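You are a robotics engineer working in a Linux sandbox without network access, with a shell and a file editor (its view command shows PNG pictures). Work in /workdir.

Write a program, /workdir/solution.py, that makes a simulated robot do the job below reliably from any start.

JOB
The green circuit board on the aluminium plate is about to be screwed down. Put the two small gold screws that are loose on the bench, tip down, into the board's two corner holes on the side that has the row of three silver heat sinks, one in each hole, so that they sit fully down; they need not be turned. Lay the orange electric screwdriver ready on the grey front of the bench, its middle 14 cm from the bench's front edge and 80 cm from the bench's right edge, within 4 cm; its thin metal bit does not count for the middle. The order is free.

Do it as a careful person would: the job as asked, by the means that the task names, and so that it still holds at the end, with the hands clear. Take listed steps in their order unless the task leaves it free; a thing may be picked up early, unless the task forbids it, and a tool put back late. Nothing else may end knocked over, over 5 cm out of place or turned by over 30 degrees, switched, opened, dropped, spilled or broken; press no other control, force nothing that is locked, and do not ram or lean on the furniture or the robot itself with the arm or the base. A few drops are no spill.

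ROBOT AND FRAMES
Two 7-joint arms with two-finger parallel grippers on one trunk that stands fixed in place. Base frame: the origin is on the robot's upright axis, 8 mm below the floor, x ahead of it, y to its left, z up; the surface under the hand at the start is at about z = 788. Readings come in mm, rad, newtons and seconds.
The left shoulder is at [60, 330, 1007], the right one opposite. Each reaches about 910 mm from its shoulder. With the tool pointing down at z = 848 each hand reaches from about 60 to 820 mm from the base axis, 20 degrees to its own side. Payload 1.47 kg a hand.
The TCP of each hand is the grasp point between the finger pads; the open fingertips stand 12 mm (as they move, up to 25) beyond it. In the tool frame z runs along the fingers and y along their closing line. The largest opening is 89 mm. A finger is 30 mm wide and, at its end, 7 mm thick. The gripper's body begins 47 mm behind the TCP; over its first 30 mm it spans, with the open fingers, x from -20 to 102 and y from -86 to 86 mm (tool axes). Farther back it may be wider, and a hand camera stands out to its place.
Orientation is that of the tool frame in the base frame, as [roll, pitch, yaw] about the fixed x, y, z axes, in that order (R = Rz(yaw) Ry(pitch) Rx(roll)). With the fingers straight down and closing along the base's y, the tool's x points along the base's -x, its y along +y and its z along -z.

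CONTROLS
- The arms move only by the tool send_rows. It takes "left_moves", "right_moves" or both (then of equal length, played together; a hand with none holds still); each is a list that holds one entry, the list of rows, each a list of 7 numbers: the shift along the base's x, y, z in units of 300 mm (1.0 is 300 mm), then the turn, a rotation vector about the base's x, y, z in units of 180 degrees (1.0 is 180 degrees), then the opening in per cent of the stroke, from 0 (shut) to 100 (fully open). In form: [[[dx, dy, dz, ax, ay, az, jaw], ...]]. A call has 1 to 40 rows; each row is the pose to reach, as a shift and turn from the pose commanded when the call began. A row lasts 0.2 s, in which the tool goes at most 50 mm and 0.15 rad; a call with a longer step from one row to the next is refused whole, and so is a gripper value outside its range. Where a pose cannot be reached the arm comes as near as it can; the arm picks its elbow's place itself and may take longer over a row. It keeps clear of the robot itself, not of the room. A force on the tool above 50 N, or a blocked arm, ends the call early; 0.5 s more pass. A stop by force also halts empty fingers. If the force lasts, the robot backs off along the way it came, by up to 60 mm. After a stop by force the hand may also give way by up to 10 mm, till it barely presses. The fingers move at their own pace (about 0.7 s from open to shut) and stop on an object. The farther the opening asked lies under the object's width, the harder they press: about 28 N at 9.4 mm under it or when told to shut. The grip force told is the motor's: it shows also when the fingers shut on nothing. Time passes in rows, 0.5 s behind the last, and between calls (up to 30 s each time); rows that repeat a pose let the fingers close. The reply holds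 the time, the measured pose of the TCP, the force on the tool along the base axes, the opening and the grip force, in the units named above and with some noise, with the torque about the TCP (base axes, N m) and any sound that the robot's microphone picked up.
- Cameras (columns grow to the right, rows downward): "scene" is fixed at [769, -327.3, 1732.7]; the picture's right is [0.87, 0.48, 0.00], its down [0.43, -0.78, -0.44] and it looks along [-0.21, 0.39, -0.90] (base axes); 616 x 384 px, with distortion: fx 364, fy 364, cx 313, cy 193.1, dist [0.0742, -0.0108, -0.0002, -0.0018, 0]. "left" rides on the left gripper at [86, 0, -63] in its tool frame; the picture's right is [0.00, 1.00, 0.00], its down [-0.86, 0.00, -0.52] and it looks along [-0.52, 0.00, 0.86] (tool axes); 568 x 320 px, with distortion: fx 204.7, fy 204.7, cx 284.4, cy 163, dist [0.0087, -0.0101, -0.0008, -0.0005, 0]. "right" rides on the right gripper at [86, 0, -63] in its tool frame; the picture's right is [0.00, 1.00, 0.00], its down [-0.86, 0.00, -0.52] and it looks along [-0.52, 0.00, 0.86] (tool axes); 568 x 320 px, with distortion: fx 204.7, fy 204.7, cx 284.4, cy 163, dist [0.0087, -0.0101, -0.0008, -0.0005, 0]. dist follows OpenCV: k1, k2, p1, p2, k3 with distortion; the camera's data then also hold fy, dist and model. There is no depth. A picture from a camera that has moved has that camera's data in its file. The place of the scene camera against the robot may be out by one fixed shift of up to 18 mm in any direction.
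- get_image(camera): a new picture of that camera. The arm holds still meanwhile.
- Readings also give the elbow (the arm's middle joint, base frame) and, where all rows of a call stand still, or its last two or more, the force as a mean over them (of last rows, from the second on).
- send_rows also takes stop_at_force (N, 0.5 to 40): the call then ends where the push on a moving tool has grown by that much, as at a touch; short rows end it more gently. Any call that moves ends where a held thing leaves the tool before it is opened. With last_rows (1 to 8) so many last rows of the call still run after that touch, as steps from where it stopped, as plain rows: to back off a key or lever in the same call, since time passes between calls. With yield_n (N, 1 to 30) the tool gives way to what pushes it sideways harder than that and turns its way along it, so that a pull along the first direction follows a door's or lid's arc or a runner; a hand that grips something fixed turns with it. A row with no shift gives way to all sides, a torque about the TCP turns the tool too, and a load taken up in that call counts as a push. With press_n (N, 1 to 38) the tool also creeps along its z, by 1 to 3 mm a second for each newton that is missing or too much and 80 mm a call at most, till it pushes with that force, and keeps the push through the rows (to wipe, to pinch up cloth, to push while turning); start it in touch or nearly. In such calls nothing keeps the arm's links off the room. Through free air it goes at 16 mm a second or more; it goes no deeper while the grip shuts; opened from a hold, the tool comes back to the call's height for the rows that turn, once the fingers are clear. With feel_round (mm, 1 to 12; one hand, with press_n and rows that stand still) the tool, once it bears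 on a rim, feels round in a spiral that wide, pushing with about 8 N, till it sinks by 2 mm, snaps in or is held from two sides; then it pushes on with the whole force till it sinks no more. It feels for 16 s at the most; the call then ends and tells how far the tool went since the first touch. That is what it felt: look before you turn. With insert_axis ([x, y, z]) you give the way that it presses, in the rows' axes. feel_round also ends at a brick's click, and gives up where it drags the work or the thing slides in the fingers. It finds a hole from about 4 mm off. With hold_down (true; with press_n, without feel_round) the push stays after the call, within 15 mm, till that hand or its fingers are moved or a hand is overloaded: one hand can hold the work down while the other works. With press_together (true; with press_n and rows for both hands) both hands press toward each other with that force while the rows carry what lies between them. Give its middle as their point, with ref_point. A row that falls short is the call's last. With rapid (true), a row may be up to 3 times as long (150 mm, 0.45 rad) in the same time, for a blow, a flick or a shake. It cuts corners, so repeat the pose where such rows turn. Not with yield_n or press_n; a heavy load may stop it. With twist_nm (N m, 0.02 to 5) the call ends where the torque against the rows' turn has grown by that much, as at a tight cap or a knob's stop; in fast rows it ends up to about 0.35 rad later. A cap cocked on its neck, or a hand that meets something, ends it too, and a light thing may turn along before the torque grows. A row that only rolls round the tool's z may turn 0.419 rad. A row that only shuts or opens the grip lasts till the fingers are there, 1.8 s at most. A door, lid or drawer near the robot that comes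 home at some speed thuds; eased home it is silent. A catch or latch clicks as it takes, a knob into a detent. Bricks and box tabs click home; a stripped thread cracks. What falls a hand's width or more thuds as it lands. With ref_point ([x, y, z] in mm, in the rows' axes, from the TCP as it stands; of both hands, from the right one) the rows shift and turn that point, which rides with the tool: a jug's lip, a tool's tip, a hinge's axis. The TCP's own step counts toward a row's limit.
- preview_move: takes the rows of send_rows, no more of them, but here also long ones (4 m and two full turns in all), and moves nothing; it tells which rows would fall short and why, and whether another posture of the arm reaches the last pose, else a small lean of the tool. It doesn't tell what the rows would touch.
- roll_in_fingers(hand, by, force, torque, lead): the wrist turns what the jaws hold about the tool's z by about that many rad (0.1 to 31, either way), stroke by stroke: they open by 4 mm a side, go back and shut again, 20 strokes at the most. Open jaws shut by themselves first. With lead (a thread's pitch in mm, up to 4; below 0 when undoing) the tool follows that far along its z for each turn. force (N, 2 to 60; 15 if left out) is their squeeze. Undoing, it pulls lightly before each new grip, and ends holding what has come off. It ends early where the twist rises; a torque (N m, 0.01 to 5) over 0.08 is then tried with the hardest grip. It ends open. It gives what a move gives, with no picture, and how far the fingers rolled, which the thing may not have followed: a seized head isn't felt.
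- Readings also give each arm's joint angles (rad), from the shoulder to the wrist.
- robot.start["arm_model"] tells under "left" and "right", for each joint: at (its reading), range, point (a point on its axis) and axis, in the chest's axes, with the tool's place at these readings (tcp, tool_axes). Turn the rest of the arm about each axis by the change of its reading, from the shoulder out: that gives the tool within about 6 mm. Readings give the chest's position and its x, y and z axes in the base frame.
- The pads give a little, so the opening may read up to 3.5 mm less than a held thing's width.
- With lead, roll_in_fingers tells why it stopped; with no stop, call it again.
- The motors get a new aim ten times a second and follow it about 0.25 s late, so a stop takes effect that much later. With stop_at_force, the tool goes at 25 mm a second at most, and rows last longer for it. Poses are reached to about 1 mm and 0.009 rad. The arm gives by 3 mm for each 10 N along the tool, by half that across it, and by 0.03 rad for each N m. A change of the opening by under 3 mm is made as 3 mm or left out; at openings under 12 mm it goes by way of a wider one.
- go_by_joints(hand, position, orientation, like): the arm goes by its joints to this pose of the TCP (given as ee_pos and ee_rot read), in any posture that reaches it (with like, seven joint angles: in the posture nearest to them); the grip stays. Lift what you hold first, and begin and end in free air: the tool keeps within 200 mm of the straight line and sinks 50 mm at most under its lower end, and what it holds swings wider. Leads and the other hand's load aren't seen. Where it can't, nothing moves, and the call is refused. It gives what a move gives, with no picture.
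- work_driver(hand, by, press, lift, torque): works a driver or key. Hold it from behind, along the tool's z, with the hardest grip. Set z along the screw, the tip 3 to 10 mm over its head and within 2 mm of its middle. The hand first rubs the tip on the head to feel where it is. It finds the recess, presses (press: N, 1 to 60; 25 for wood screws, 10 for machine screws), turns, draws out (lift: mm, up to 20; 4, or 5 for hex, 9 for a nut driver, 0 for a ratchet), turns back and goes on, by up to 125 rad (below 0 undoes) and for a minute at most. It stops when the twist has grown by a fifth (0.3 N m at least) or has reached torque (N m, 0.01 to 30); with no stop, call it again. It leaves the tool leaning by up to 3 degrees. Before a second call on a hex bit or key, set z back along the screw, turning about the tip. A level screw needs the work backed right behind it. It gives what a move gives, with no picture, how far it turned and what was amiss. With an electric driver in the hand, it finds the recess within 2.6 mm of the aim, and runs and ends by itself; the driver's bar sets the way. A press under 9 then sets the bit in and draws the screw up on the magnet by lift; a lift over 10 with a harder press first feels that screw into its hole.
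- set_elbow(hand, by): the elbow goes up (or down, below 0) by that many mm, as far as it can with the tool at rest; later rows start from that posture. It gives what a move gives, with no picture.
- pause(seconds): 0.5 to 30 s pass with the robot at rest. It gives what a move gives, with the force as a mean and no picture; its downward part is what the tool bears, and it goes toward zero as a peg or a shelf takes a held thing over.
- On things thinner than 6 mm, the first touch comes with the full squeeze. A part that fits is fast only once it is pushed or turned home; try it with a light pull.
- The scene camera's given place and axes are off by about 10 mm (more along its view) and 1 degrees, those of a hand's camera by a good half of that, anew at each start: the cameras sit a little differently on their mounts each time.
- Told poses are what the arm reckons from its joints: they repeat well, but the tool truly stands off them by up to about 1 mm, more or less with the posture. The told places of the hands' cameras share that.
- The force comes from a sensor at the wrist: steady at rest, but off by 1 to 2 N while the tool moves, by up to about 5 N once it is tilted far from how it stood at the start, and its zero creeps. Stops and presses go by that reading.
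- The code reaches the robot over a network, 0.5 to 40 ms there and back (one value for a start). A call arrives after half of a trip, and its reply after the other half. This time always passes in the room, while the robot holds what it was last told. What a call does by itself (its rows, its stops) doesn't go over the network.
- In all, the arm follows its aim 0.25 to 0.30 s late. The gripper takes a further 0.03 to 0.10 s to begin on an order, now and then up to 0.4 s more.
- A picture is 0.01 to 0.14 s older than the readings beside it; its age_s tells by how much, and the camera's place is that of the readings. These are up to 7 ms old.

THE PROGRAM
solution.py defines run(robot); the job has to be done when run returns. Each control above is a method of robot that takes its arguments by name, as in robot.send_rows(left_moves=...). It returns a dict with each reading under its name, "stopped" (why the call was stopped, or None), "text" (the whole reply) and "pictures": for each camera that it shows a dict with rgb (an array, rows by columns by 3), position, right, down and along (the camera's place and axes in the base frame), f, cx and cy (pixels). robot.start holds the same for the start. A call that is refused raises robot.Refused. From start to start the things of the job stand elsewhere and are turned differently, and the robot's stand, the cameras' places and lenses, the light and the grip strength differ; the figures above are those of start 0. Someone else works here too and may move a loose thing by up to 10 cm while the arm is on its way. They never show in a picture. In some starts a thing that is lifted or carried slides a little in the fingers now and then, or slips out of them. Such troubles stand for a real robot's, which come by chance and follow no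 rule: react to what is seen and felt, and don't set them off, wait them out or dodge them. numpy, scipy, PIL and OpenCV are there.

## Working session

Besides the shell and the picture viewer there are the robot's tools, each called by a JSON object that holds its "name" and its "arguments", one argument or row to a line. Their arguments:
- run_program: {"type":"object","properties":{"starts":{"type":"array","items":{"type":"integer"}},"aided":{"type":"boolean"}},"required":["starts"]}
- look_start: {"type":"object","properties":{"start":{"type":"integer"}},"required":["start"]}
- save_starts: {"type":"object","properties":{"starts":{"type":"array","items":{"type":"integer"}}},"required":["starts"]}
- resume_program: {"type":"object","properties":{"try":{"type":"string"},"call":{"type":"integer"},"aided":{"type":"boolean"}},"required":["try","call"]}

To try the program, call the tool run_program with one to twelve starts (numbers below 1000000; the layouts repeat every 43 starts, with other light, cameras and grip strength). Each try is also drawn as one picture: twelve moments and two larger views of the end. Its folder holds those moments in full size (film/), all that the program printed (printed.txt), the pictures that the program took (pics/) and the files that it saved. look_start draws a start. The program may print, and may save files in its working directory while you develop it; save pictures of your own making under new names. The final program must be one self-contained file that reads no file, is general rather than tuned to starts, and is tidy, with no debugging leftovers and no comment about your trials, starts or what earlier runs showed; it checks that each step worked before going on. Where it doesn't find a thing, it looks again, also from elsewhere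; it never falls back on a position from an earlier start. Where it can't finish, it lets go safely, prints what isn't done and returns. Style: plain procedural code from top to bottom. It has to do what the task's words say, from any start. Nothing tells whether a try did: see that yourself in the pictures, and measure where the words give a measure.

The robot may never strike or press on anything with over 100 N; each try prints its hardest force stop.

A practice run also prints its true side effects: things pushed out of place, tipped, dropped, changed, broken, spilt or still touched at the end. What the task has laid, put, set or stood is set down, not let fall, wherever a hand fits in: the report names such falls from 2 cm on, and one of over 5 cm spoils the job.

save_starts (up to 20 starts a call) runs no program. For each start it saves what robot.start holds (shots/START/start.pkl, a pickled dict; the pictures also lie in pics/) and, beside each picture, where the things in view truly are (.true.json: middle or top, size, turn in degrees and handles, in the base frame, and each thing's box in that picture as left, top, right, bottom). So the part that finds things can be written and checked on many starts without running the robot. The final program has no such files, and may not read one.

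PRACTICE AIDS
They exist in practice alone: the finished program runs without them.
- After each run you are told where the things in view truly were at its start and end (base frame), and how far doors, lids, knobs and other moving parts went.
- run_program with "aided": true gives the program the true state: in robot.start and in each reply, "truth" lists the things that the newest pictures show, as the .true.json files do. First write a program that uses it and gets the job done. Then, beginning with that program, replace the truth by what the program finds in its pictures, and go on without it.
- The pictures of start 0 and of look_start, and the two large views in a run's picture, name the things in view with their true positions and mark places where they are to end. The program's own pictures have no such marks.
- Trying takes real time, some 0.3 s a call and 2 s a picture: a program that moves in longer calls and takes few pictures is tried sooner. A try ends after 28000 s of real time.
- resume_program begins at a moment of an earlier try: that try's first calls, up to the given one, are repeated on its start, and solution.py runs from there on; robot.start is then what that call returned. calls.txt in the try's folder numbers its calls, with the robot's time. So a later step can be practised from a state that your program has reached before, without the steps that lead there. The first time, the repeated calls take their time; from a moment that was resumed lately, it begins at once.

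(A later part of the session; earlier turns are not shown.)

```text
truly, at the start (base frame, mm): near left screw hole top [593.0, 47.0, 795.0], turned -93.0 degrees; near right screw hole top [592.0, -120.0, 795.0], turned -93.0 degrees; electric screwdriver middle [482.0, -292.0, 807.0], turned -94.0 degrees; grey bench front top [365.0, 123.0, 785.0], turned -93.0 degrees; direction switch middle [479.0, -288.0, 832.0], slid to 0.0 (shut 0.0, open 9.0); torque ring middle [486.0, -191.0, 807.0], turned to -0.0 degrees (shut -60.0, open 60.0); screwdriver trigger middle [507.0, -247.0, 807.0], turned to -0.0 degrees (shut 0.0, open 6.0); screwdriver bit middle [489.0, -150.0, 807.0], turned to -0.0 degrees (shut 0.0, open 360.0); air screwdriver bit middle [657.0, -264.0, 794.0], turned to 0.0 degrees (shut 0.0, open 360.0); power board middle [665.0, -37.0, 825.0], turned -90.0 degrees; aluminium chassis plate middle [684.0, -62.0, 833.0], turned -90.0 degrees; thermistor wire middle [736.0, -147.0, 841.0]; coiled air hose middle [799.0, -376.0, 1045.0]; bright blue parts bin middle [565.0, 356.0, 808.0], turned -95.0 degrees; sensor lead middle [735.0, -228.0, 801.0]; sensor lead middle [735.0, -225.0, 801.0]
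truly, at the end (base frame, mm): board screw middle [407.0, 150.0, 784.0], turned -93.0 degrees; near left screw hole top [593.0, 47.0, 795.0], turned -93.0 degrees; near right screw hole top [592.0, -120.0, 795.0], turned -93.0 degrees; electric screwdriver middle [482.0, -292.0, 807.0], turned -94.0 degrees; grey bench front top [365.0, 123.0, 785.0], turned -93.0 degrees; direction switch middle [479.0, -288.0, 832.0], slid to 0.0 (shut 0.0, open 9.0); screwdriver trigger middle [507.0, -247.0, 807.0], turned to -0.0 degrees (shut 0.0, open 6.0); torque ring middle [486.0, -191.0, 807.0], turned to -0.0 degrees (shut -60.0, open 60.0); screwdriver bit middle [489.0, -150.0, 807.0], turned to -0.0 degrees (shut 0.0, open 360.0); air screwdriver bit middle [657.0, -264.0, 794.0], turned to 0.0 degrees (shut 0.0, open 360.0); small panel lug middle [727.0, -360.0, 788.0], turned -174.0 degrees; sensor lead middle [735.0, -228.0, 801.0]; sensor lead middle [735.0, -225.0, 801.0]; aluminium chassis plate middle [684.0, -62.0, 833.0], turned -90.0 degrees; air screwdriver middle [756.0, -266.0, 794.0], turned -1.0 degrees; air screwdriver lever middle [772.0, -266.0, 807.0], turned to -0.0 degrees (shut 0.0, open 6.0)
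truly, parts that move: direction switch slides from 0 (shut) to 9 (open) mm: 0 at the start, 0 to 0 on the way, 0 at the end; torque ring turns from -60 (shut) to 60 (open) degrees: -0 at the start, -0 to -0 on the way, -0 at the end; screwdriver trigger turns from 0 (shut) to 6 (open) degrees: -0 at the start, -0 to -0 on the way, -0 at the end; screwdriver bit turns from 0 (shut) to 360 (open) degrees: -0 at the start, -0 to -0 on the way, -0 at the end; air screwdriver bit turns from 0 (shut) to 360 (open) degrees: 0 at the start, 0 to 0 on the way, 0 at the end; air screwdriver lever turns from 0 (shut) to 6 (open) degrees: -0 at the start, -0 to -0 on the way, -0 at the end
78.0, 791.0]}, {'name': 'near left screw hole', 'top': [593.0, 47.0, 795.0], 'size': [5.0, 5.0], 'yaw': -93.0}, {'name': 'near right screw hole', 'top': [592.0, -120.0, 795.0], 'size': [5.0, 5.0], 'yaw': -93.0}, {'name': 'electric screwdriver', 'centre': [482.0, -292.0, 807.0], 'size': [240.0, 50.0, 44.0], 'yaw': -94.0, 'tilt': 0, 'foot_top_z': [785.0, 829.0]}, {'name': 'grey bench front', 'top': [365.0, 123.0, 785.0], 'size': [800.0, 240.0], 'yaw': -93.0}, {'name': 'direction switch', 'centre': [479.0, -288.0, 832.0], 'handles': [[479.0, -288.0, 834.0]], 'moves': 'slides', 'axis': [-0.07, -1.0, 0.0], 'now': 0.0, 'shut_open': [0.0, 9.0]}, {'name': 'screwdriver trigger', 'centre': [507.0, -247.0, 807.0], 'handles': [[510.0, -230.0, 807.0]], 'moves': 'turns', 'axis': [0.0, 0.0, 1.0], 'pivot': [504.0, -272.0, 807.0], 'now': -0.0, 'shut_open': [0.0, 6.0]}, {'name': 'torque ring', 'centre': [486.0, -191.0, 807.0], 'handles': [[486.0, -191.0, 807.0]], 'moves': 'turns', 'axis': [-0.07, -1.0, 0.0], 'pivot': [486.0, -191.0, 807.0], 'now': -0.0, 'shut_open': [-60.0, 60.0]}, {'name': 'screwdriver bit', 'centre':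 [489.0, -150.0, 807.0], 'moves': 'turns', 'axis': [0.07, 1.0, 0.0], 'pivot': [488.0, -156.0, 807.0], 'now': -0.0, 'shut_open': [0.0, 360.0]}, {'name': 'air screwdriver bit', 'centre': [657.0, -264.0, 794.0], 'moves': 'turns', 'axis': [-1.0, 0.02, 0.0], 'pivot': [669.0, -264.0, 794.0], 'now': 0.0, 'shut_open': [0.0, 360.0]}, {'name': 'small panel lug', 'centre': [727.0, -360.0, 788.0], 'size': [27.0, 10.0, 5.0], 'yaw': -174.0, 'tilt': 1, 'foot_top_z': [785.0, 790.0]}, {'name': 'sensor lead', 'centre': [735.0, -228.0, 801.0], 'corners': [[784.0, -229.0, 800.0], [688.0, -211.0, 805.0], [688.0, -211.0, 805.0], [784.0, -229.0, 800.0]], 'top_z': 805.0}, {'name': 'sensor lead', 'centre': [735.0, -225.0, 801.0], 'corners': [[784.0, -226.0, 800.0], [688.0, -208.0, 805.0], [688.0, -208.0, 805.0], [784.0, -226.0, 800.0]], 'top_z': 805.0}, {'name': 'aluminium chassis plate', 'centre': [684.0, -62.0, 833.0], 'size': [381.0, 236.0, 95.0], 'yaw': -90.0, 'tilt': 0, 'foot_top_z': [785.0, 880.0]}, {'name': 'air screwdriver', 'centre': [756.0, -266.0, 794.0], 'size': [158.0, 17.0, 17.0], 'yaw': -1.0, 'tilt': 0, 'foot_top_z': [785.0, 802.0]}, {'name': 'air screwdriver lever', 'centre': [772.0, -266.0, 807.0], 'handles': [[759.0, -266.0, 808.0]], 'moves': 'turns', 'axis': [-0.02, -1.0, 0.0], 'pivot': [789.0, -266.0, 806.0], 'now': -0.0, 'shut_open': [0.0, 6.0]}], 'pictures': {}}

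start 3: the program ran to its end; ended at 54 s after 43 calls; force stops 0; side effects: none; picture: runs/006_start3/film.png
truly, at the start (base frame, mm): board screw middle [458.0, 389.0, 787.0], turned -85.0 degrees; near left screw hole top [658.0, 315.0, 797.0], turned -85.0 degrees; board screw middle [474.0, 220.0, 787.0], turned -85.0 degrees; near right screw hole top [682.0, 150.0, 797.0], turned -85.0 degrees; electric screwdriver middle [657.0, -109.0, 810.0], turned -136.0 degrees; grey bench front top [421.0, 356.0, 788.0], turned -85.0 degrees; bright blue parts bin middle [583.0, 616.0, 811.0], turned -87.0 degrees; dark blue parts bin middle [658.0, 617.0, 808.0], turned -86.0 degrees; screwdriver trigger middle [706.0, -92.0, 810.0], turned to -0.0 degrees (shut 0.0, open 6.0); torque ring middle [727.0, -36.0, 810.0], turned to 0.0 degrees (shut -60.0, open 60.0); dark green screw box middle [742.0, 600.0, 814.0], turned -86.0 degrees; screwdriver bit middle [756.0, -8.0, 810.0], turned to -0.0 degrees (shut 0.0, open 360.0); terminal screw middle [580.0, 771.0, 791.0], turned 116.0 degrees; power board middle [742.0, 243.0, 827.0], turned -82.0 degrees; air screwdriver bit middle [769.0, 18.0, 796.0], turned to 0.0 degrees (shut 0.0, open 360.0)
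truly, at the end (base frame, mm): board screw middle [458.0, 389.0, 787.0], turned -85.0 degrees; near left screw hole top [658.0, 315.0, 797.0], turned -85.0 degrees; near right screw hole top [682.0, 150.0, 797.0], turned -85.0 degrees; electric screwdriver middle [657.0, -109.0, 810.0], turned -136.0 degrees; grey bench front top [421.0, 356.0, 788.0], turned -85.0 degrees; direction switch middle [658.0, -104.0, 834.0], slid to 0.0 (shut 0.0, open 9.0); screwdriver trigger middle [706.0, -92.0, 810.0], turned to -0.0 degrees (shut 0.0, open 6.0); torque ring middle [727.0, -36.0, 810.0], turned to 0.0 degrees (shut -60.0, open 60.0); screwdriver bit middle [756.0, -8.0, 810.0], turned to -0.0 degrees (shut 0.0, open 360.0); air screwdriver bit middle [769.0, 18.0, 796.0], turned to 0.0 degrees (shut 0.0, open 360.0); small panel lug middle [852.0, -67.0, 790.0], turned -165.0 degrees; air screwdriver middle [866.0, 31.0, 796.0], turned 8.0 degrees; sensor lead middle [840.0, 65.0, 803.0]; sensor lead middle [839.0, 69.0, 803.0]; air screwdriver lever middle [882.0, 33.0, 810.0], turned to -0.0 degrees (shut 0.0, open 6.0); wired front panel middle [922.0, -215.0, 804.0], turned -72.0 degrees
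truly, parts that move: screwdriver trigger turns from 0 (shut) to 6 (open) degrees: -0 at the start, -0 to -0 on the way, -0 at the end; torque ring turns from -60 (shut) to 60 (open) degrees: 0 at the start, 0 to 0 on the way, 0 at the end; screwdriver bit turns from 0 (shut) to 360 (open) degrees: -0 at the start, -0 to -0 on the way, -0 at the end; air screwdriver bit turns from 0 (shut) to 360 (open) degrees: 0 at the start, 0 to 0 on the way, 0 at the end; direction switch slides from 0 (shut) to 9 (open) mm: 0 at the start, 0 to 0 on the way, 0 at the end; air screwdriver lever turns from 0 (shut) to 6 (open) degrees: -0 at the start, -0 to -0 on the way, -0 at the end
.0], 'yaw': -85.0, 'tilt': 0, 'foot_top_z': [780.0, 793.0]}, {'name': 'near left screw hole', 'top': [658.0, 315.0, 797.0], 'size': [5.0, 5.0], 'yaw': -85.0}, {'name': 'near right screw hole', 'top': [682.0, 150.0, 797.0], 'size': [5.0, 5.0], 'yaw': -85.0}, {'name': 'electric screwdriver', 'centre': [657.0, -109.0, 810.0], 'size': [240.0, 50.0, 44.0], 'yaw': -136.0, 'tilt': 0, 'foot_top_z': [788.0, 832.0]}, {'name': 'grey bench front', 'top': [421.0, 356.0, 788.0], 'size': [800.0, 240.0], 'yaw': -85.0}, {'name': 'direction switch', 'centre': [658.0, -104.0, 834.0], 'handles': [[658.0, -104.0, 837.0]], 'moves': 'slides', 'axis': [-0.71, -0.7, 0.0], 'now': 0.0, 'shut_open': [0.0, 9.0]}, {'name': 'screwdriver trigger', 'centre': [706.0, -92.0, 810.0], 'handles': [[720.0, -82.0, 810.0]], 'moves': 'turns', 'axis': [0.0, 0.0, 1.0], 'pivot': [687.0, -110.0, 810.0], 'now': -0.0, 'shut_open': [0.0, 6.0]}, {'name': 'torque ring', 'centre': [727.0, -36.0, 810.0], 'handles': [[727.0, -36.0, 810.0]], 'moves': 'turns', 'axis': [-0.71, -0.7, 0.0], 'pivot': [727.0, -36.0, 810.0], 'now': 0.0, 'shut_open': [-60.0, 60.0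]}, {'name': 'screwdriver bit', 'centre': [756.0, -8.0, 810.0], 'moves': 'turns', 'axis': [0.71, 0.7, 0.0], 'pivot': [752.0, -12.0, 810.0], 'now': -0.0, 'shut_open': [0.0, 360.0]}, {'name': 'air screwdriver bit', 'centre': [769.0, 18.0, 796.0], 'moves': 'turns', 'axis': [-0.99, -0.14, 0.0], 'pivot': [780.0, 19.0, 796.0], 'now': 0.0, 'shut_open': [0.0, 360.0]}, {'name': 'small panel lug', 'centre': [852.0, -67.0, 790.0], 'size': [27.0, 10.0, 5.0], 'yaw': -165.0, 'tilt': 1, 'foot_top_z': [788.0, 793.0]}, {'name': 'air screwdriver', 'centre': [866.0, 31.0, 796.0], 'size': [158.0, 17.0, 17.0], 'yaw': 8.0, 'tilt': 0, 'foot_top_z': [788.0, 805.0]}, {'name': 'sensor lead', 'centre': [840.0, 65.0, 803.0], 'corners': [[889.0, 71.0, 802.0], [791.0, 75.0, 808.0], [791.0, 75.0, 808.0], [889.0, 71.0, 802.0]], 'top_z': 808.0}, {'name': 'sensor lead', 'centre': [839.0, 69.0, 803.0], 'corners': [[888.0, 75.0, 802.0], [790.0, 78.0, 808.0], [790.0, 78.0, 808.0], [888.0, 75.0, 802.0]], 'top_z': 808.0}, {'name': 'air screwdriver lever', 'centre': [882.0, 33.0, 810.0], 'handles': [[869.0, 32.0, 811.0]], 'moves': 'turns', 'axis': [0.14, -0.99, 0.0], 'pivot': [899.0, 36.0, 809.0], 'now': -0.0, 'shut_open': [0.0, 6.0]}, {'name': 'wired front panel', 'centre': [922.0, -215.0, 804.0], 'size': [210.0, 98.0, 33.0], 'yaw': -72.0, 'tilt': 0, 'foot_top_z': [787.0, 821.0]}], 'pictures': {}}

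start 4: the program ran to its end; ended at 51 s after 43 calls; force stops 0; side effects: none; picture: runs/006_start4/film.png
truly, at the start (base frame, mm): near left screw hole top [683.0, 65.0, 788.0], turned -94.0 degrees; board screw middle [486.0, 0.0, 777.0], turned -94.0 degrees; near right screw hole top [681.0, -102.0, 788.0], turned -94.0 degrees; electric screwdriver middle [608.0, -370.0, 801.0], turned -98.0 degrees; grey bench front top [455.0, 142.0, 779.0], turned -94.0 degrees; direction switch middle [605.0, -366.0, 825.0], slid to 0.0 (shut 0.0, open 9.0); torque ring middle [619.0, -270.0, 801.0], turned to -0.0 degrees (shut -60.0, open 60.0); screwdriver trigger middle [636.0, -327.0, 801.0], turned to -0.0 degrees (shut 0.0, open 6.0); screwdriver bit middle [624.0, -229.0, 801.0], turned to -0.0 degrees (shut 0.0, open 360.0); air screwdriver bit middle [746.0, -246.0, 787.0], turned to 0.0 degrees (shut 0.0, open 360.0); coiled air hose middle [887.0, -359.0, 1038.0]; small panel lug middle [815.0, -342.0, 781.0], turned -174.0 degrees; sensor lead middle [823.0, -210.0, 794.0]; sensor lead middle [824.0, -206.0, 794.0]; aluminium chassis plate middle [773.0, -44.0, 826.0], turned -91.0 degrees; thermistor wire middle [824.0, -129.0, 834.0]
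truly, at the end (base frame, mm): board screw middle [497.0, 169.0, 777.0], turned -94.0 degrees; near left screw hole top [683.0, 65.0, 788.0], turned -94.0 degrees; near right screw hole top [681.0, -102.0, 788.0], turned -94.0 degrees; electric screwdriver middle [608.0, -370.0, 801.0], turned -98.0 degrees; grey bench front top [455.0, 142.0, 779.0], turned -94.0 degrees; direction switch middle [605.0, -366.0, 825.0], slid to 0.0 (shut 0.0, open 9.0); screwdriver trigger middle [636.0, -327.0, 801.0], turned to -0.0 degrees (shut 0.0, open 6.0); torque ring middle [619.0, -270.0, 801.0], turned to -0.0 degrees (shut -60.0, open 60.0); screwdriver bit middle [624.0, -229.0, 801.0], turned to -0.0 degrees (shut 0.0, open 360.0); air screwdriver bit middle [746.0, -246.0, 787.0], turned to 0.0 degrees (shut 0.0, open 360.0); small panel lug middle [815.0, -342.0, 781.0], turned -174.0 degrees; air screwdriver middle [844.0, -248.0, 787.0], turned -1.0 degrees; sensor lead middle [823.0, -210.0, 794.0]; sensor lead middle [824.0, -206.0, 794.0]; air screwdriver lever middle [860.0, -248.0, 801.0], turned to -0.0 degrees (shut 0.0, open 6.0); wired front panel middle [861.0, -500.0, 795.0], turned -81.0 degrees
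truly, parts that move: direction switch slides from 0 (shut) to 9 (open) mm: 0 at the start, 0 to 0 on the way, 0 at the end; torque ring turns from -60 (shut) to 60 (open) degrees: -0 at the start, -0 to -0 on the way, -0 at the end; screwdriver trigger turns from 0 (shut) to 6 (open) degrees: -0 at the start, -0 to -0 on the way, -0 at the end; screwdriver bit turns from 0 (shut) to 360 (open) degrees: -0 at the start, -0 to -0 on the way, -0 at the end; air screwdriver bit turns from 0 (shut) to 360 (open) degrees: 0 at the start, 0 to 0 on the way, 0 at the end; air screwdriver lever turns from 0 (shut) to 6 (open) degrees: -0 at the start, -0 to -0 on the way, -0 at the end
 [771.0, 784.0]}, {'name': 'near left screw hole', 'top': [683.0, 65.0, 788.0], 'size': [5.0, 5.0], 'yaw': -94.0}, {'name': 'near right screw hole', 'top': [681.0, -102.0, 788.0], 'size': [5.0, 5.0], 'yaw': -94.0}, {'name': 'electric screwdriver', 'centre': [608.0, -370.0, 801.0], 'size': [240.0, 50.0, 44.0], 'yaw': -98.0, 'tilt': 0, 'foot_top_z': [779.0, 823.0]}, {'name': 'grey bench front', 'top': [455.0, 142.0, 779.0], 'size': [800.0, 240.0], 'yaw': -94.0}, {'name': 'direction switch', 'centre': [605.0, -366.0, 825.0], 'handles': [[605.0, -366.0, 827.0]], 'moves': 'slides', 'axis': [-0.13, -0.99, 0.0], 'now': 0.0, 'shut_open': [0.0, 9.0]}, {'name': 'screwdriver trigger', 'centre': [636.0, -327.0, 801.0], 'handles': [[640.0, -310.0, 801.0]], 'moves': 'turns', 'axis': [0.0, 0.0, 1.0], 'pivot': [632.0, -352.0, 801.0], 'now': -0.0, 'shut_open': [0.0, 6.0]}, {'name': 'torque ring', 'centre': [619.0, -270.0, 801.0], 'handles': [[619.0, -270.0, 801.0]], 'moves': 'turns', 'axis': [-0.13, -0.99, 0.0], 'pivot': [619.0, -270.0, 801.0], 'now': -0.0, 'shut_open': [-60.0, 60.0]}, {'name': 'screwdriver bit',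 'centre': [624.0, -229.0, 801.0], 'moves': 'turns', 'axis': [0.13, 0.99, 0.0], 'pivot': [623.0, -235.0, 801.0], 'now': -0.0, 'shut_open': [0.0, 360.0]}, {'name': 'air screwdriver bit', 'centre': [746.0, -246.0, 787.0], 'moves': 'turns', 'axis': [-1.0, 0.02, 0.0], 'pivot': [757.0, -246.0, 787.0], 'now': 0.0, 'shut_open': [0.0, 360.0]}, {'name': 'small panel lug', 'centre': [815.0, -342.0, 781.0], 'size': [27.0, 10.0, 5.0], 'yaw': -174.0, 'tilt': 1, 'foot_top_z': [779.0, 784.0]}, {'name': 'air screwdriver', 'centre': [844.0, -248.0, 787.0], 'size': [158.0, 17.0, 17.0], 'yaw': -1.0, 'tilt': 0, 'foot_top_z': [779.0, 795.0]}, {'name': 'sensor lead', 'centre': [823.0, -210.0, 794.0], 'corners': [[873.0, -212.0, 793.0], [777.0, -193.0, 799.0], [777.0, -193.0, 799.0], [873.0, -212.0, 793.0]], 'top_z': 799.0}, {'name': 'sensor lead', 'centre': [824.0, -206.0, 794.0], 'corners': [[873.0, -208.0, 793.0], [777.0, -189.0, 799.0], [777.0, -189.0, 799.0], [873.0, -208.0, 793.0]], 'top_z': 799.0}, {'name': 'air screwdriver lever', 'centre': [860.0, -248.0, 801.0], 'handles': [[847.0, -248.0, 802.0]], 'moves': 'turns', 'axis': [-0.02, -1.0, 0.0], 'pivot': [877.0, -248.0, 800.0], 'now': -0.0, 'shut_open': [0.0, 6.0]}, {'name': 'wired front panel', 'centre': [861.0, -500.0, 795.0], 'size': [210.0, 98.0, 33.0], 'yaw': -81.0, 'tilt': 0, 'foot_top_z': [778.0, 811.0]}], 'pictures': {}}

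start 5: the program ran to its end; ended at 51 s after 43 calls; force stops 0; side effects: none; picture: runs/006_start5/film.png
truly, at the start (base frame, mm): near left screw hole top [639.0, 126.0, 781.0], turned -94.0 degrees; near right screw hole top [636.0, -41.0, 781.0], turned -94.0 degrees; electric screwdriver middle [577.0, -267.0, 794.0], turned -153.0 degrees; grey bench front top [412.0, 204.0, 772.0], turned -94.0 degrees; direction switch middle [579.0, -263.0, 818.0], slid to 0.0 (shut 0.0, open 9.0); screwdriver trigger middle [628.0, -265.0, 794.0], turned to -0.0 degrees (shut 0.0, open 6.0); torque ring middle [665.0, -219.0, 794.0], turned to 0.0 degrees (shut -60.0, open 60.0); power board middle [710.0, 41.0, 811.0], turned -91.0 degrees; screwdriver bit middle [702.0, -200.0, 794.0], turned to -0.0 degrees (shut 0.0, open 360.0); air screwdriver bit middle [700.0, -186.0, 780.0], turned to 0.0 degrees (shut 0.0, open 360.0); bright blue parts bin middle [614.0, 435.0, 795.0], turned -96.0 degrees; aluminium chassis plate middle [728.0, 16.0, 819.0], turned -91.0 degrees; thermistor wire middle [779.0, -69.0, 827.0]; dark blue parts bin middle [688.0, 424.0, 792.0], turned -96.0 degrees; coiled air hose middle [840.0, -299.0, 1031.0]; sensor lead middle [778.0, -150.0, 787.0]
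truly, at the end (base frame, mm): board screw middle [454.0, 231.0, 770.0], turned -94.0 degrees; near left screw hole top [639.0, 126.0, 781.0], turned -94.0 degrees; electric screwdriver middle [577.0, -267.0, 794.0], turned -153.0 degrees; grey bench front top [412.0, 204.0, 772.0], turned -94.0 degrees; direction switch middle [579.0, -263.0, 818.0], slid to 0.0 (shut 0.0, open 9.0); screwdriver trigger middle [628.0, -265.0, 794.0], turned to -0.0 degrees (shut 0.0, open 6.0); torque ring middle [665.0, -219.0, 794.0], turned to 0.0 degrees (shut -60.0, open 60.0); screwdriver bit middle [702.0, -200.0, 794.0], turned to -0.0 degrees (shut 0.0, open 360.0); small panel lug middle [768.0, -283.0, 774.0], turned -175.0 degrees; air screwdriver middle [798.0, -188.0, 780.0], turned -2.0 degrees; sensor lead middle [778.0, -147.0, 787.0]; air screwdriver lever middle [814.0, -189.0, 794.0], turned to -0.0 degrees (shut 0.0, open 6.0); aluminium chassis plate middle [728.0, 16.0, 819.0], turned -91.0 degrees; thermistor wire middle [779.0, -69.0, 827.0]; black panel lead middle [856.0, -343.0, 778.0]; wired front panel middle [813.0, -441.0, 788.0], turned -81.0 degrees
truly, parts that move: direction switch slides from 0 (shut) to 9 (open) mm: 0 at the start, 0 to 0 on the way, 0 at the end; screwdriver trigger turns from 0 (shut) to 6 (open) degrees: -0 at the start, -0 to -0 on the way, -0 at the end; torque ring turns from -60 (shut) to 60 (open) degrees: 0 at the start, 0 to 0 on the way, 0 at the end; screwdriver bit turns from 0 (shut) to 360 (open) degrees: -0 at the start, -0 to -0 on the way, -0 at the end; air screwdriver bit turns from 0 (shut) to 360 (open) degrees: 0 at the start, 0 to 0 on the way, 0 at the end; air screwdriver lever turns from 0 (shut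) to 6 (open) degrees: -0 at the start, -0 to -0 on the way, -0 at the end
639.0, 126.0, 781.0], 'size': [5.0, 5.0], 'yaw': -94.0}, {'name': 'electric screwdriver', 'centre': [577.0, -267.0, 794.0], 'size': [240.0, 50.0, 44.0], 'yaw': -153.0, 'tilt': 0, 'foot_top_z': [772.0, 816.0]}, {'name': 'grey bench front', 'top': [412.0, 204.0, 772.0], 'size': [800.0, 240.0], 'yaw': -94.0}, {'name': 'direction switch', 'centre': [579.0, -263.0, 818.0], 'handles': [[579.0, -263.0, 820.0]], 'moves': 'slides', 'axis': [-0.89, -0.45, 0.0], 'now': 0.0, 'shut_open': [0.0, 9.0]}, {'name': 'screwdriver trigger', 'centre': [628.0, -265.0, 794.0], 'handles': [[645.0, -260.0, 794.0]], 'moves': 'turns', 'axis': [0.0, 0.0, 1.0], 'pivot': [605.0, -276.0, 794.0], 'now': -0.0, 'shut_open': [0.0, 6.0]}, {'name': 'torque ring', 'centre': [665.0, -219.0, 794.0], 'handles': [[665.0, -219.0, 794.0]], 'moves': 'turns', 'axis': [-0.89, -0.45, 0.0], 'pivot': [665.0, -219.0, 794.0], 'now': 0.0, 'shut_open': [-60.0, 60.0]}, {'name': 'screwdriver bit', 'centre': [702.0, -200.0, 794.0], 'moves': 'turns', 'axis': [0.89, 0.45, 0.0], 'pivot': [696.0, -203.0, 794.0], 'now': -0.0, 'shut_open': [0.0, 360.0]}, {'name': 'small panel lug', 'centre': [768.0, -283.0, 774.0], 'size': [27.0, 10.0, 5.0], 'yaw': -175.0, 'tilt': 1, 'foot_top_z': [771.0, 777.0]}, {'name': 'air screwdriver', 'centre': [798.0, -188.0, 780.0], 'size': [158.0, 17.0, 17.0], 'yaw': -2.0, 'tilt': 0, 'foot_top_z': [772.0, 788.0]}, {'name': 'sensor lead', 'centre': [778.0, -147.0, 787.0], 'corners': [[827.0, -149.0, 786.0], [731.0, -130.0, 791.0], [731.0, -130.0, 791.0], [827.0, -149.0, 786.0]], 'top_z': 791.0}, {'name': 'air screwdriver lever', 'centre': [814.0, -189.0, 794.0], 'handles': [[801.0, -188.0, 794.0]], 'moves': 'turns', 'axis': [-0.03, -1.0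, 0.0], 'pivot': [831.0, -189.0, 792.0], 'now': -0.0, 'shut_open': [0.0, 6.0]}, {'name': 'aluminium chassis plate', 'centre': [728.0, 16.0, 819.0], 'size': [381.0, 236.0, 95.0], 'yaw': -91.0, 'tilt': 0, 'foot_top_z': [772.0, 867.0]}, {'name': 'thermistor wire', 'centre': [779.0, -69.0, 827.0], 'corners': [[796.0, -89.0, 830.0], [764.0, -29.0, 816.0], [764.0, -29.0, 816.0], [773.0, -93.0, 807.0]], 'top_z': 841.0}, {'name': 'black panel lead', 'centre': [856.0, -343.0, 778.0], 'corners': [[894.0, -400.0, 785.0], [818.0, -284.0, 774.0], [782.0, -281.0, 774.0], [853.0, -417.0, 788.0]], 'top_z': 791.0}, {'name': 'wired front panel', 'centre': [813.0, -441.0, 788.0], 'size': [210.0, 98.0, 33.0], 'yaw': -81.0, 'tilt': 0, 'foot_top_z': [771.0, 804.0]}], 'pictures': {}}

start 6: the program ran to its end; ended at 48 s after 43 calls; force stops 0; side effects: none; picture: runs/006_start6/film.png
truly, at the start (base frame, mm): board screw middle [368.0, 248.0, 783.0], turned -86.0 degrees; near left screw hole top [566.0, 170.0, 793.0], turned -86.0 degrees; board screw middle [381.0, 79.0, 783.0], turned -86.0 degrees; near right screw hole top [587.0, 5.0, 793.0], turned -86.0 degrees; electric screwdriver middle [532.0, -190.0, 806.0], turned -168.0 degrees; grey bench front top [330.0, 215.0, 784.0], turned -86.0 degrees; direction switch middle [535.0, -186.0, 830.0], slid to 0.0 (shut 0.0, open 9.0); power board middle [649.0, 97.0, 823.0], turned -83.0 degrees; bright blue parts bin middle [497.0, 473.0, 807.0], turned -88.0 degrees; screwdriver trigger middle [582.0, -202.0, 806.0], turned to -0.0 degrees (shut 0.0, open 6.0); dark blue parts bin middle [573.0, 472.0, 804.0], turned -87.0 degrees; aluminium chassis plate middle [670.0, 75.0, 831.0], turned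 -83.0 degrees; torque ring middle [630.0, -166.0, 806.0], turned to 0.0 degrees (shut -60.0, open 60.0); dark green screw box middle [656.0, 454.0, 810.0], turned -87.0 degrees; screwdriver bit middle [671.0, -158.0, 806.0], turned to -0.0 degrees (shut 0.0, open 360.0); thermistor wire middle [733.0, -3.0, 840.0]
truly, at the end (base frame, mm): board screw middle [368.0, 248.0, 783.0], turned -86.0 degrees; near left screw hole top [566.0, 170.0, 793.0], turned -86.0 degrees; board screw middle [381.0, 79.0, 783.0], turned -86.0 degrees; near right screw hole top [587.0, 5.0, 793.0], turned -86.0 degrees; electric screwdriver middle [532.0, -190.0, 806.0], turned -168.0 degrees; grey bench front top [330.0, 215.0, 784.0], turned -86.0 degrees; direction switch middle [535.0, -186.0, 830.0], slid to 0.0 (shut 0.0, open 9.0); screwdriver trigger middle [582.0, -202.0, 806.0], turned to -0.0 degrees (shut 0.0, open 6.0); torque ring middle [630.0, -166.0, 806.0], turned to 0.0 degrees (shut -60.0, open 60.0); screwdriver bit middle [671.0, -158.0, 806.0], turned to -0.0 degrees (shut 0.0, open 360.0); air screwdriver bit middle [671.0, -129.0, 792.0], turned to 0.0 degrees (shut 0.0, open 360.0); small panel lug middle [753.0, -215.0, 786.0], turned -166.0 degrees; sensor lead middle [743.0, -83.0, 799.0]; sensor lead middle [743.0, -80.0, 799.0]; air screwdriver middle [769.0, -118.0, 792.0], turned 7.0 degrees; aluminium chassis plate middle [670.0, 75.0, 831.0], turned -83.0 degrees
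truly, parts that move: direction switch slides from 0 (shut) to 9 (open) mm: 0 at the start, 0 to 0 on the way, 0 at the end; screwdriver trigger turns from 0 (shut) to 6 (open) degrees: -0 at the start, -0 to -0 on the way, -0 at the end; torque ring turns from -60 (shut) to 60 (open) degrees: 0 at the start, 0 to 0 on the way, 0 at the end; screwdriver bit turns from 0 (shut) to 360 (open) degrees: -0 at the start, -0 to -0 on the way, -0 at the end; air screwdriver bit turns from 0 (shut) to 360 (open) degrees: 0 at the start, 0 to 0 on the way, 0 at the end
e': [368.0, 248.0, 783.0], 'size': [7.0, 7.0, 13.0], 'yaw': -86.0, 'tilt': 0, 'foot_top_z': [776.0, 789.0]}, {'name': 'near left screw hole', 'top': [566.0, 170.0, 793.0], 'size': [5.0, 5.0], 'yaw': -86.0}, {'name': 'board screw', 'centre': [381.0, 79.0, 783.0], 'size': [7.0, 7.0, 13.0], 'yaw': -86.0, 'tilt': 0, 'foot_top_z': [776.0, 789.0]}, {'name': 'near right screw hole', 'top': [587.0, 5.0, 793.0], 'size': [5.0, 5.0], 'yaw': -86.0}, {'name': 'electric screwdriver', 'centre': [532.0, -190.0, 806.0], 'size': [240.0, 50.0, 44.0], 'yaw': -168.0, 'tilt': 0, 'foot_top_z': [784.0, 828.0]}, {'name': 'grey bench front', 'top': [330.0, 215.0, 784.0], 'size': [800.0, 240.0], 'yaw': -86.0}, {'name': 'direction switch', 'centre': [535.0, -186.0, 830.0], 'handles': [[535.0, -186.0, 833.0]], 'moves': 'slides', 'axis': [-0.98, -0.21, 0.0], 'now': 0.0, 'shut_open': [0.0, 9.0]}, {'name': 'screwdriver trigger', 'centre': [582.0, -202.0, 806.0], 'handles': [[600.0, -201.0, 806.0]], 'moves': 'turns', 'axis': [0.0, 0.0, 1.0], 'pivot': [557.0, -206.0, 806.0], 'now': -0.0, 'shut_open': [0.0, 6.0]}, {'name': 'torque ring', 'centre': [630.0, -166.0, 806.0], 'handles': [[630.0, -166.0, 806.0]], 'moves': 'turns', 'axis': [-0.98, -0.21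, 0.0], 'pivot': [630.0, -166.0, 806.0], 'now': 0.0, 'shut_open': [-60.0, 60.0]}, {'name': 'screwdriver bit', 'centre': [671.0, -158.0, 806.0], 'moves': 'turns', 'axis': [0.98, 0.21, 0.0], 'pivot': [664.0, -159.0, 806.0], 'now': -0.0, 'shut_open': [0.0, 360.0]}, {'name': 'air screwdriver bit', 'centre': [671.0, -129.0, 792.0], 'moves': 'turns', 'axis': [-0.99, -0.12, 0.0], 'pivot': [683.0, -128.0, 792.0], 'now': 0.0, 'shut_open': [0.0, 360.0]}, {'name': 'small panel lug', 'centre': [753.0, -215.0, 786.0], 'size': [27.0, 10.0, 5.0], 'yaw': -166.0, 'tilt': 1, 'foot_top_z': [784.0, 789.0]}, {'name': 'sensor lead', 'centre': [743.0, -83.0, 799.0], 'corners': [[792.0, -78.0, 798.0], [695.0, -73.0, 804.0], [695.0, -73.0, 804.0], [792.0, -78.0, 798.0]], 'top_z': 804.0}, {'name': 'sensor lead', 'centre': [743.0, -80.0, 799.0], 'corners': [[792.0, -74.0, 798.0], [694.0, -69.0, 804.0], [694.0, -69.0, 804.0], [792.0, -74.0, 798.0]], 'top_z': 804.0}, {'name': 'air screwdriver', 'centre': [769.0, -118.0, 792.0], 'size': [158.0, 17.0, 17.0], 'yaw': 7.0, 'tilt': 0, 'foot_top_z': [784.0, 801.0]}, {'name': 'aluminium chassis plate', 'centre': [670.0, 75.0, 831.0], 'size': [381.0, 236.0, 95.0], 'yaw': -83.0, 'tilt': 0, 'foot_top_z': [784.0, 879.0]}], 'pictures': {}}

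start 7: the program ran to its end; ended at 53 s after 43 calls; force stops 0; side effects: none; picture: runs/006_start7/film.png
truly, at the start (base frame, mm): board screw middle [410.0, 320.0, 779.0], turned -89.0 degrees; near left screw hole top [604.0, 231.0, 790.0], turned -89.0 degrees; board screw middle [413.0, 150.0, 779.0], turned -89.0 degrees; near right screw hole top [616.0, 65.0, 790.0], turned -89.0 degrees; electric screwdriver middle [488.0, -92.0, 802.0], turned -105.0 degrees; grey bench front top [371.0, 289.0, 780.0], turned -89.0 degrees; direction switch middle [486.0, -88.0, 826.0], slid to 0.0 (shut 0.0, open 9.0); screwdriver trigger middle [521.0, -52.0, 802.0], turned to -0.0 degrees (shut 0.0, open 6.0); torque ring middle [510.0, 6.0, 802.0], turned to -0.0 degrees (shut -60.0, open 60.0); screwdriver bit middle [521.0, 46.0, 802.0], turned to -0.0 degrees (shut 0.0, open 360.0); air screwdriver bit middle [692.0, -74.0, 789.0], turned to 0.0 degrees (shut 0.0, open 360.0); aluminium chassis plate middle [703.0, 130.0, 828.0], turned -86.0 degrees; thermistor wire middle [761.0, 49.0, 836.0]; bright blue parts bin middle [551.0, 537.0, 803.0], turned -91.0 degrees; power board middle [682.0, 153.0, 820.0], turned -86.0 degrees; coiled air hose middle [842.0, -175.0, 1040.0]
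truly, at the end (base frame, mm): board screw middle [410.0, 320.0, 779.0], turned -89.0 degrees; near left screw hole top [604.0, 231.0, 790.0], turned -89.0 degrees; near right screw hole top [616.0, 65.0, 790.0], turned -89.0 degrees; electric screwdriver middle [488.0, -92.0, 802.0], turned -105.0 degrees; grey bench front top [371.0, 289.0, 780.0], turned -89.0 degrees; direction switch middle [486.0, -88.0, 826.0], slid to 0.0 (shut 0.0, open 9.0); screwdriver trigger middle [521.0, -52.0, 802.0], turned to -0.0 degrees (shut 0.0, open 6.0); torque ring middle [510.0, 6.0, 802.0], turned to -0.0 degrees (shut -60.0, open 60.0); screwdriver bit middle [521.0, 46.0, 802.0], turned to -0.0 degrees (shut 0.0, open 360.0); air screwdriver bit middle [692.0, -74.0, 789.0], turned to 0.0 degrees (shut 0.0, open 360.0); aluminium chassis plate middle [703.0, 130.0, 828.0], turned -86.0 degrees; sensor lead middle [767.0, -32.0, 796.0]; sensor lead middle [767.0, -28.0, 796.0]; air screwdriver middle [790.0, -68.0, 789.0], turned 4.0 degrees; thermistor wire middle [761.0, 49.0, 836.0]; power board middle [682.0, 153.0, 820.0], turned -86.0 degrees
truly, parts that move: direction switch slides from 0 (shut) to 9 (open) mm: 0 at the start, 0 to 0 on the way, 0 at the end; screwdriver trigger turns from 0 (shut) to 6 (open) degrees: -0 at the start, -0 to -0 on the way, -0 at the end; torque ring turns from -60 (shut) to 60 (open) degrees: -0 at the start, -0 to -0 on the way, -0 at the end; screwdriver bit turns from 0 (shut) to 360 (open) degrees: -0 at the start, -0 to -0 on the way, -0 at the end; air screwdriver bit turns from 0 (shut) to 360 (open) degrees: 0 at the start, 0 to 0 on the way, 0 at the end
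, 779.0], 'size': [7.0, 7.0, 13.0], 'yaw': -89.0, 'tilt': 0, 'foot_top_z': [772.0, 785.0]}, {'name': 'near left screw hole', 'top': [604.0, 231.0, 790.0], 'size': [5.0, 5.0], 'yaw': -89.0}, {'name': 'near right screw hole', 'top': [616.0, 65.0, 790.0], 'size': [5.0, 5.0], 'yaw': -89.0}, {'name': 'electric screwdriver', 'centre': [488.0, -92.0, 802.0], 'size': [240.0, 50.0, 44.0], 'yaw': -105.0, 'tilt': 0, 'foot_top_z': [780.0, 824.0]}, {'name': 'grey bench front', 'top': [371.0, 289.0, 780.0], 'size': [800.0, 240.0], 'yaw': -89.0}, {'name': 'direction switch', 'centre': [486.0, -88.0, 826.0], 'handles': [[486.0, -88.0, 829.0]], 'moves': 'slides', 'axis': [-0.25, -0.97, 0.0], 'now': 0.0, 'shut_open': [0.0, 9.0]}, {'name': 'screwdriver trigger', 'centre': [521.0, -52.0, 802.0], 'handles': [[527.0, -37.0, 802.0]], 'moves': 'turns', 'axis': [0.0, 0.0, 1.0], 'pivot': [513.0, -77.0, 802.0], 'now': -0.0, 'shut_open': [0.0, 6.0]}, {'name': 'torque ring', 'centre': [510.0, 6.0, 802.0], 'handles': [[510.0, 6.0, 802.0]], 'moves': 'turns', 'axis': [-0.25, -0.97, 0.0], 'pivot': [510.0, 6.0, 802.0], 'now': -0.0, 'shut_open': [-60.0, 60.0]}, {'name': 'screwdriver bit', 'centre': [521.0, 46.0, 802.0], 'moves': 'turns', 'axis': [0.25, 0.97, 0.0], 'pivot': [519.0, 40.0, 802.0], 'now': -0.0, 'shut_open': [0.0, 360.0]}, {'name': 'air screwdriver bit', 'centre': [692.0, -74.0, 789.0], 'moves': 'turns', 'axis': [-1.0, -0.06, 0.0], 'pivot': [703.0, -73.0, 789.0], 'now': 0.0, 'shut_open': [0.0, 360.0]}, {'name': 'aluminium chassis plate', 'centre': [703.0, 130.0, 828.0], 'size': [381.0, 236.0, 95.0], 'yaw': -86.0, 'tilt': 0, 'foot_top_z': [780.0, 875.0]}, {'name': 'sensor lead', 'centre': [767.0, -32.0, 796.0], 'corners': [[816.0, -29.0, 795.0], [719.0, -19.0, 800.0], [719.0, -19.0, 800.0], [816.0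, -29.0, 795.0]], 'top_z': 800.0}, {'name': 'sensor lead', 'centre': [767.0, -28.0, 796.0], 'corners': [[816.0, -26.0, 795.0], [718.0, -15.0, 800.0], [718.0, -15.0, 800.0], [816.0, -26.0, 795.0]], 'top_z': 800.0}, {'name': 'air screwdriver', 'centre': [790.0, -68.0, 789.0], 'size': [158.0, 17.0, 17.0], 'yaw': 4.0, 'tilt': 0, 'foot_top_z': [780.0, 797.0]}, {'name': 'thermistor wire', 'centre': [761.0, 49.0, 836.0], 'corners': [[779.0, 31.0, 839.0], [742.0, 88.0, 824.0], [742.0, 88.0, 824.0], [757.0, 25.0, 816.0]], 'top_z': 850.0}, {'name': 'power board', 'centre': [682.0, 153.0, 820.0], 'size': [180.0, 156.0, 61.0], 'yaw': -86.0, 'tilt': 0, 'foot_top_z': [789.0, 850.0]}], 'pictures': {}}

start 8: the program ran to its end; ended at 46 s after 43 calls; force stops 0; side effects: none; picture: runs/006_start8/film.png
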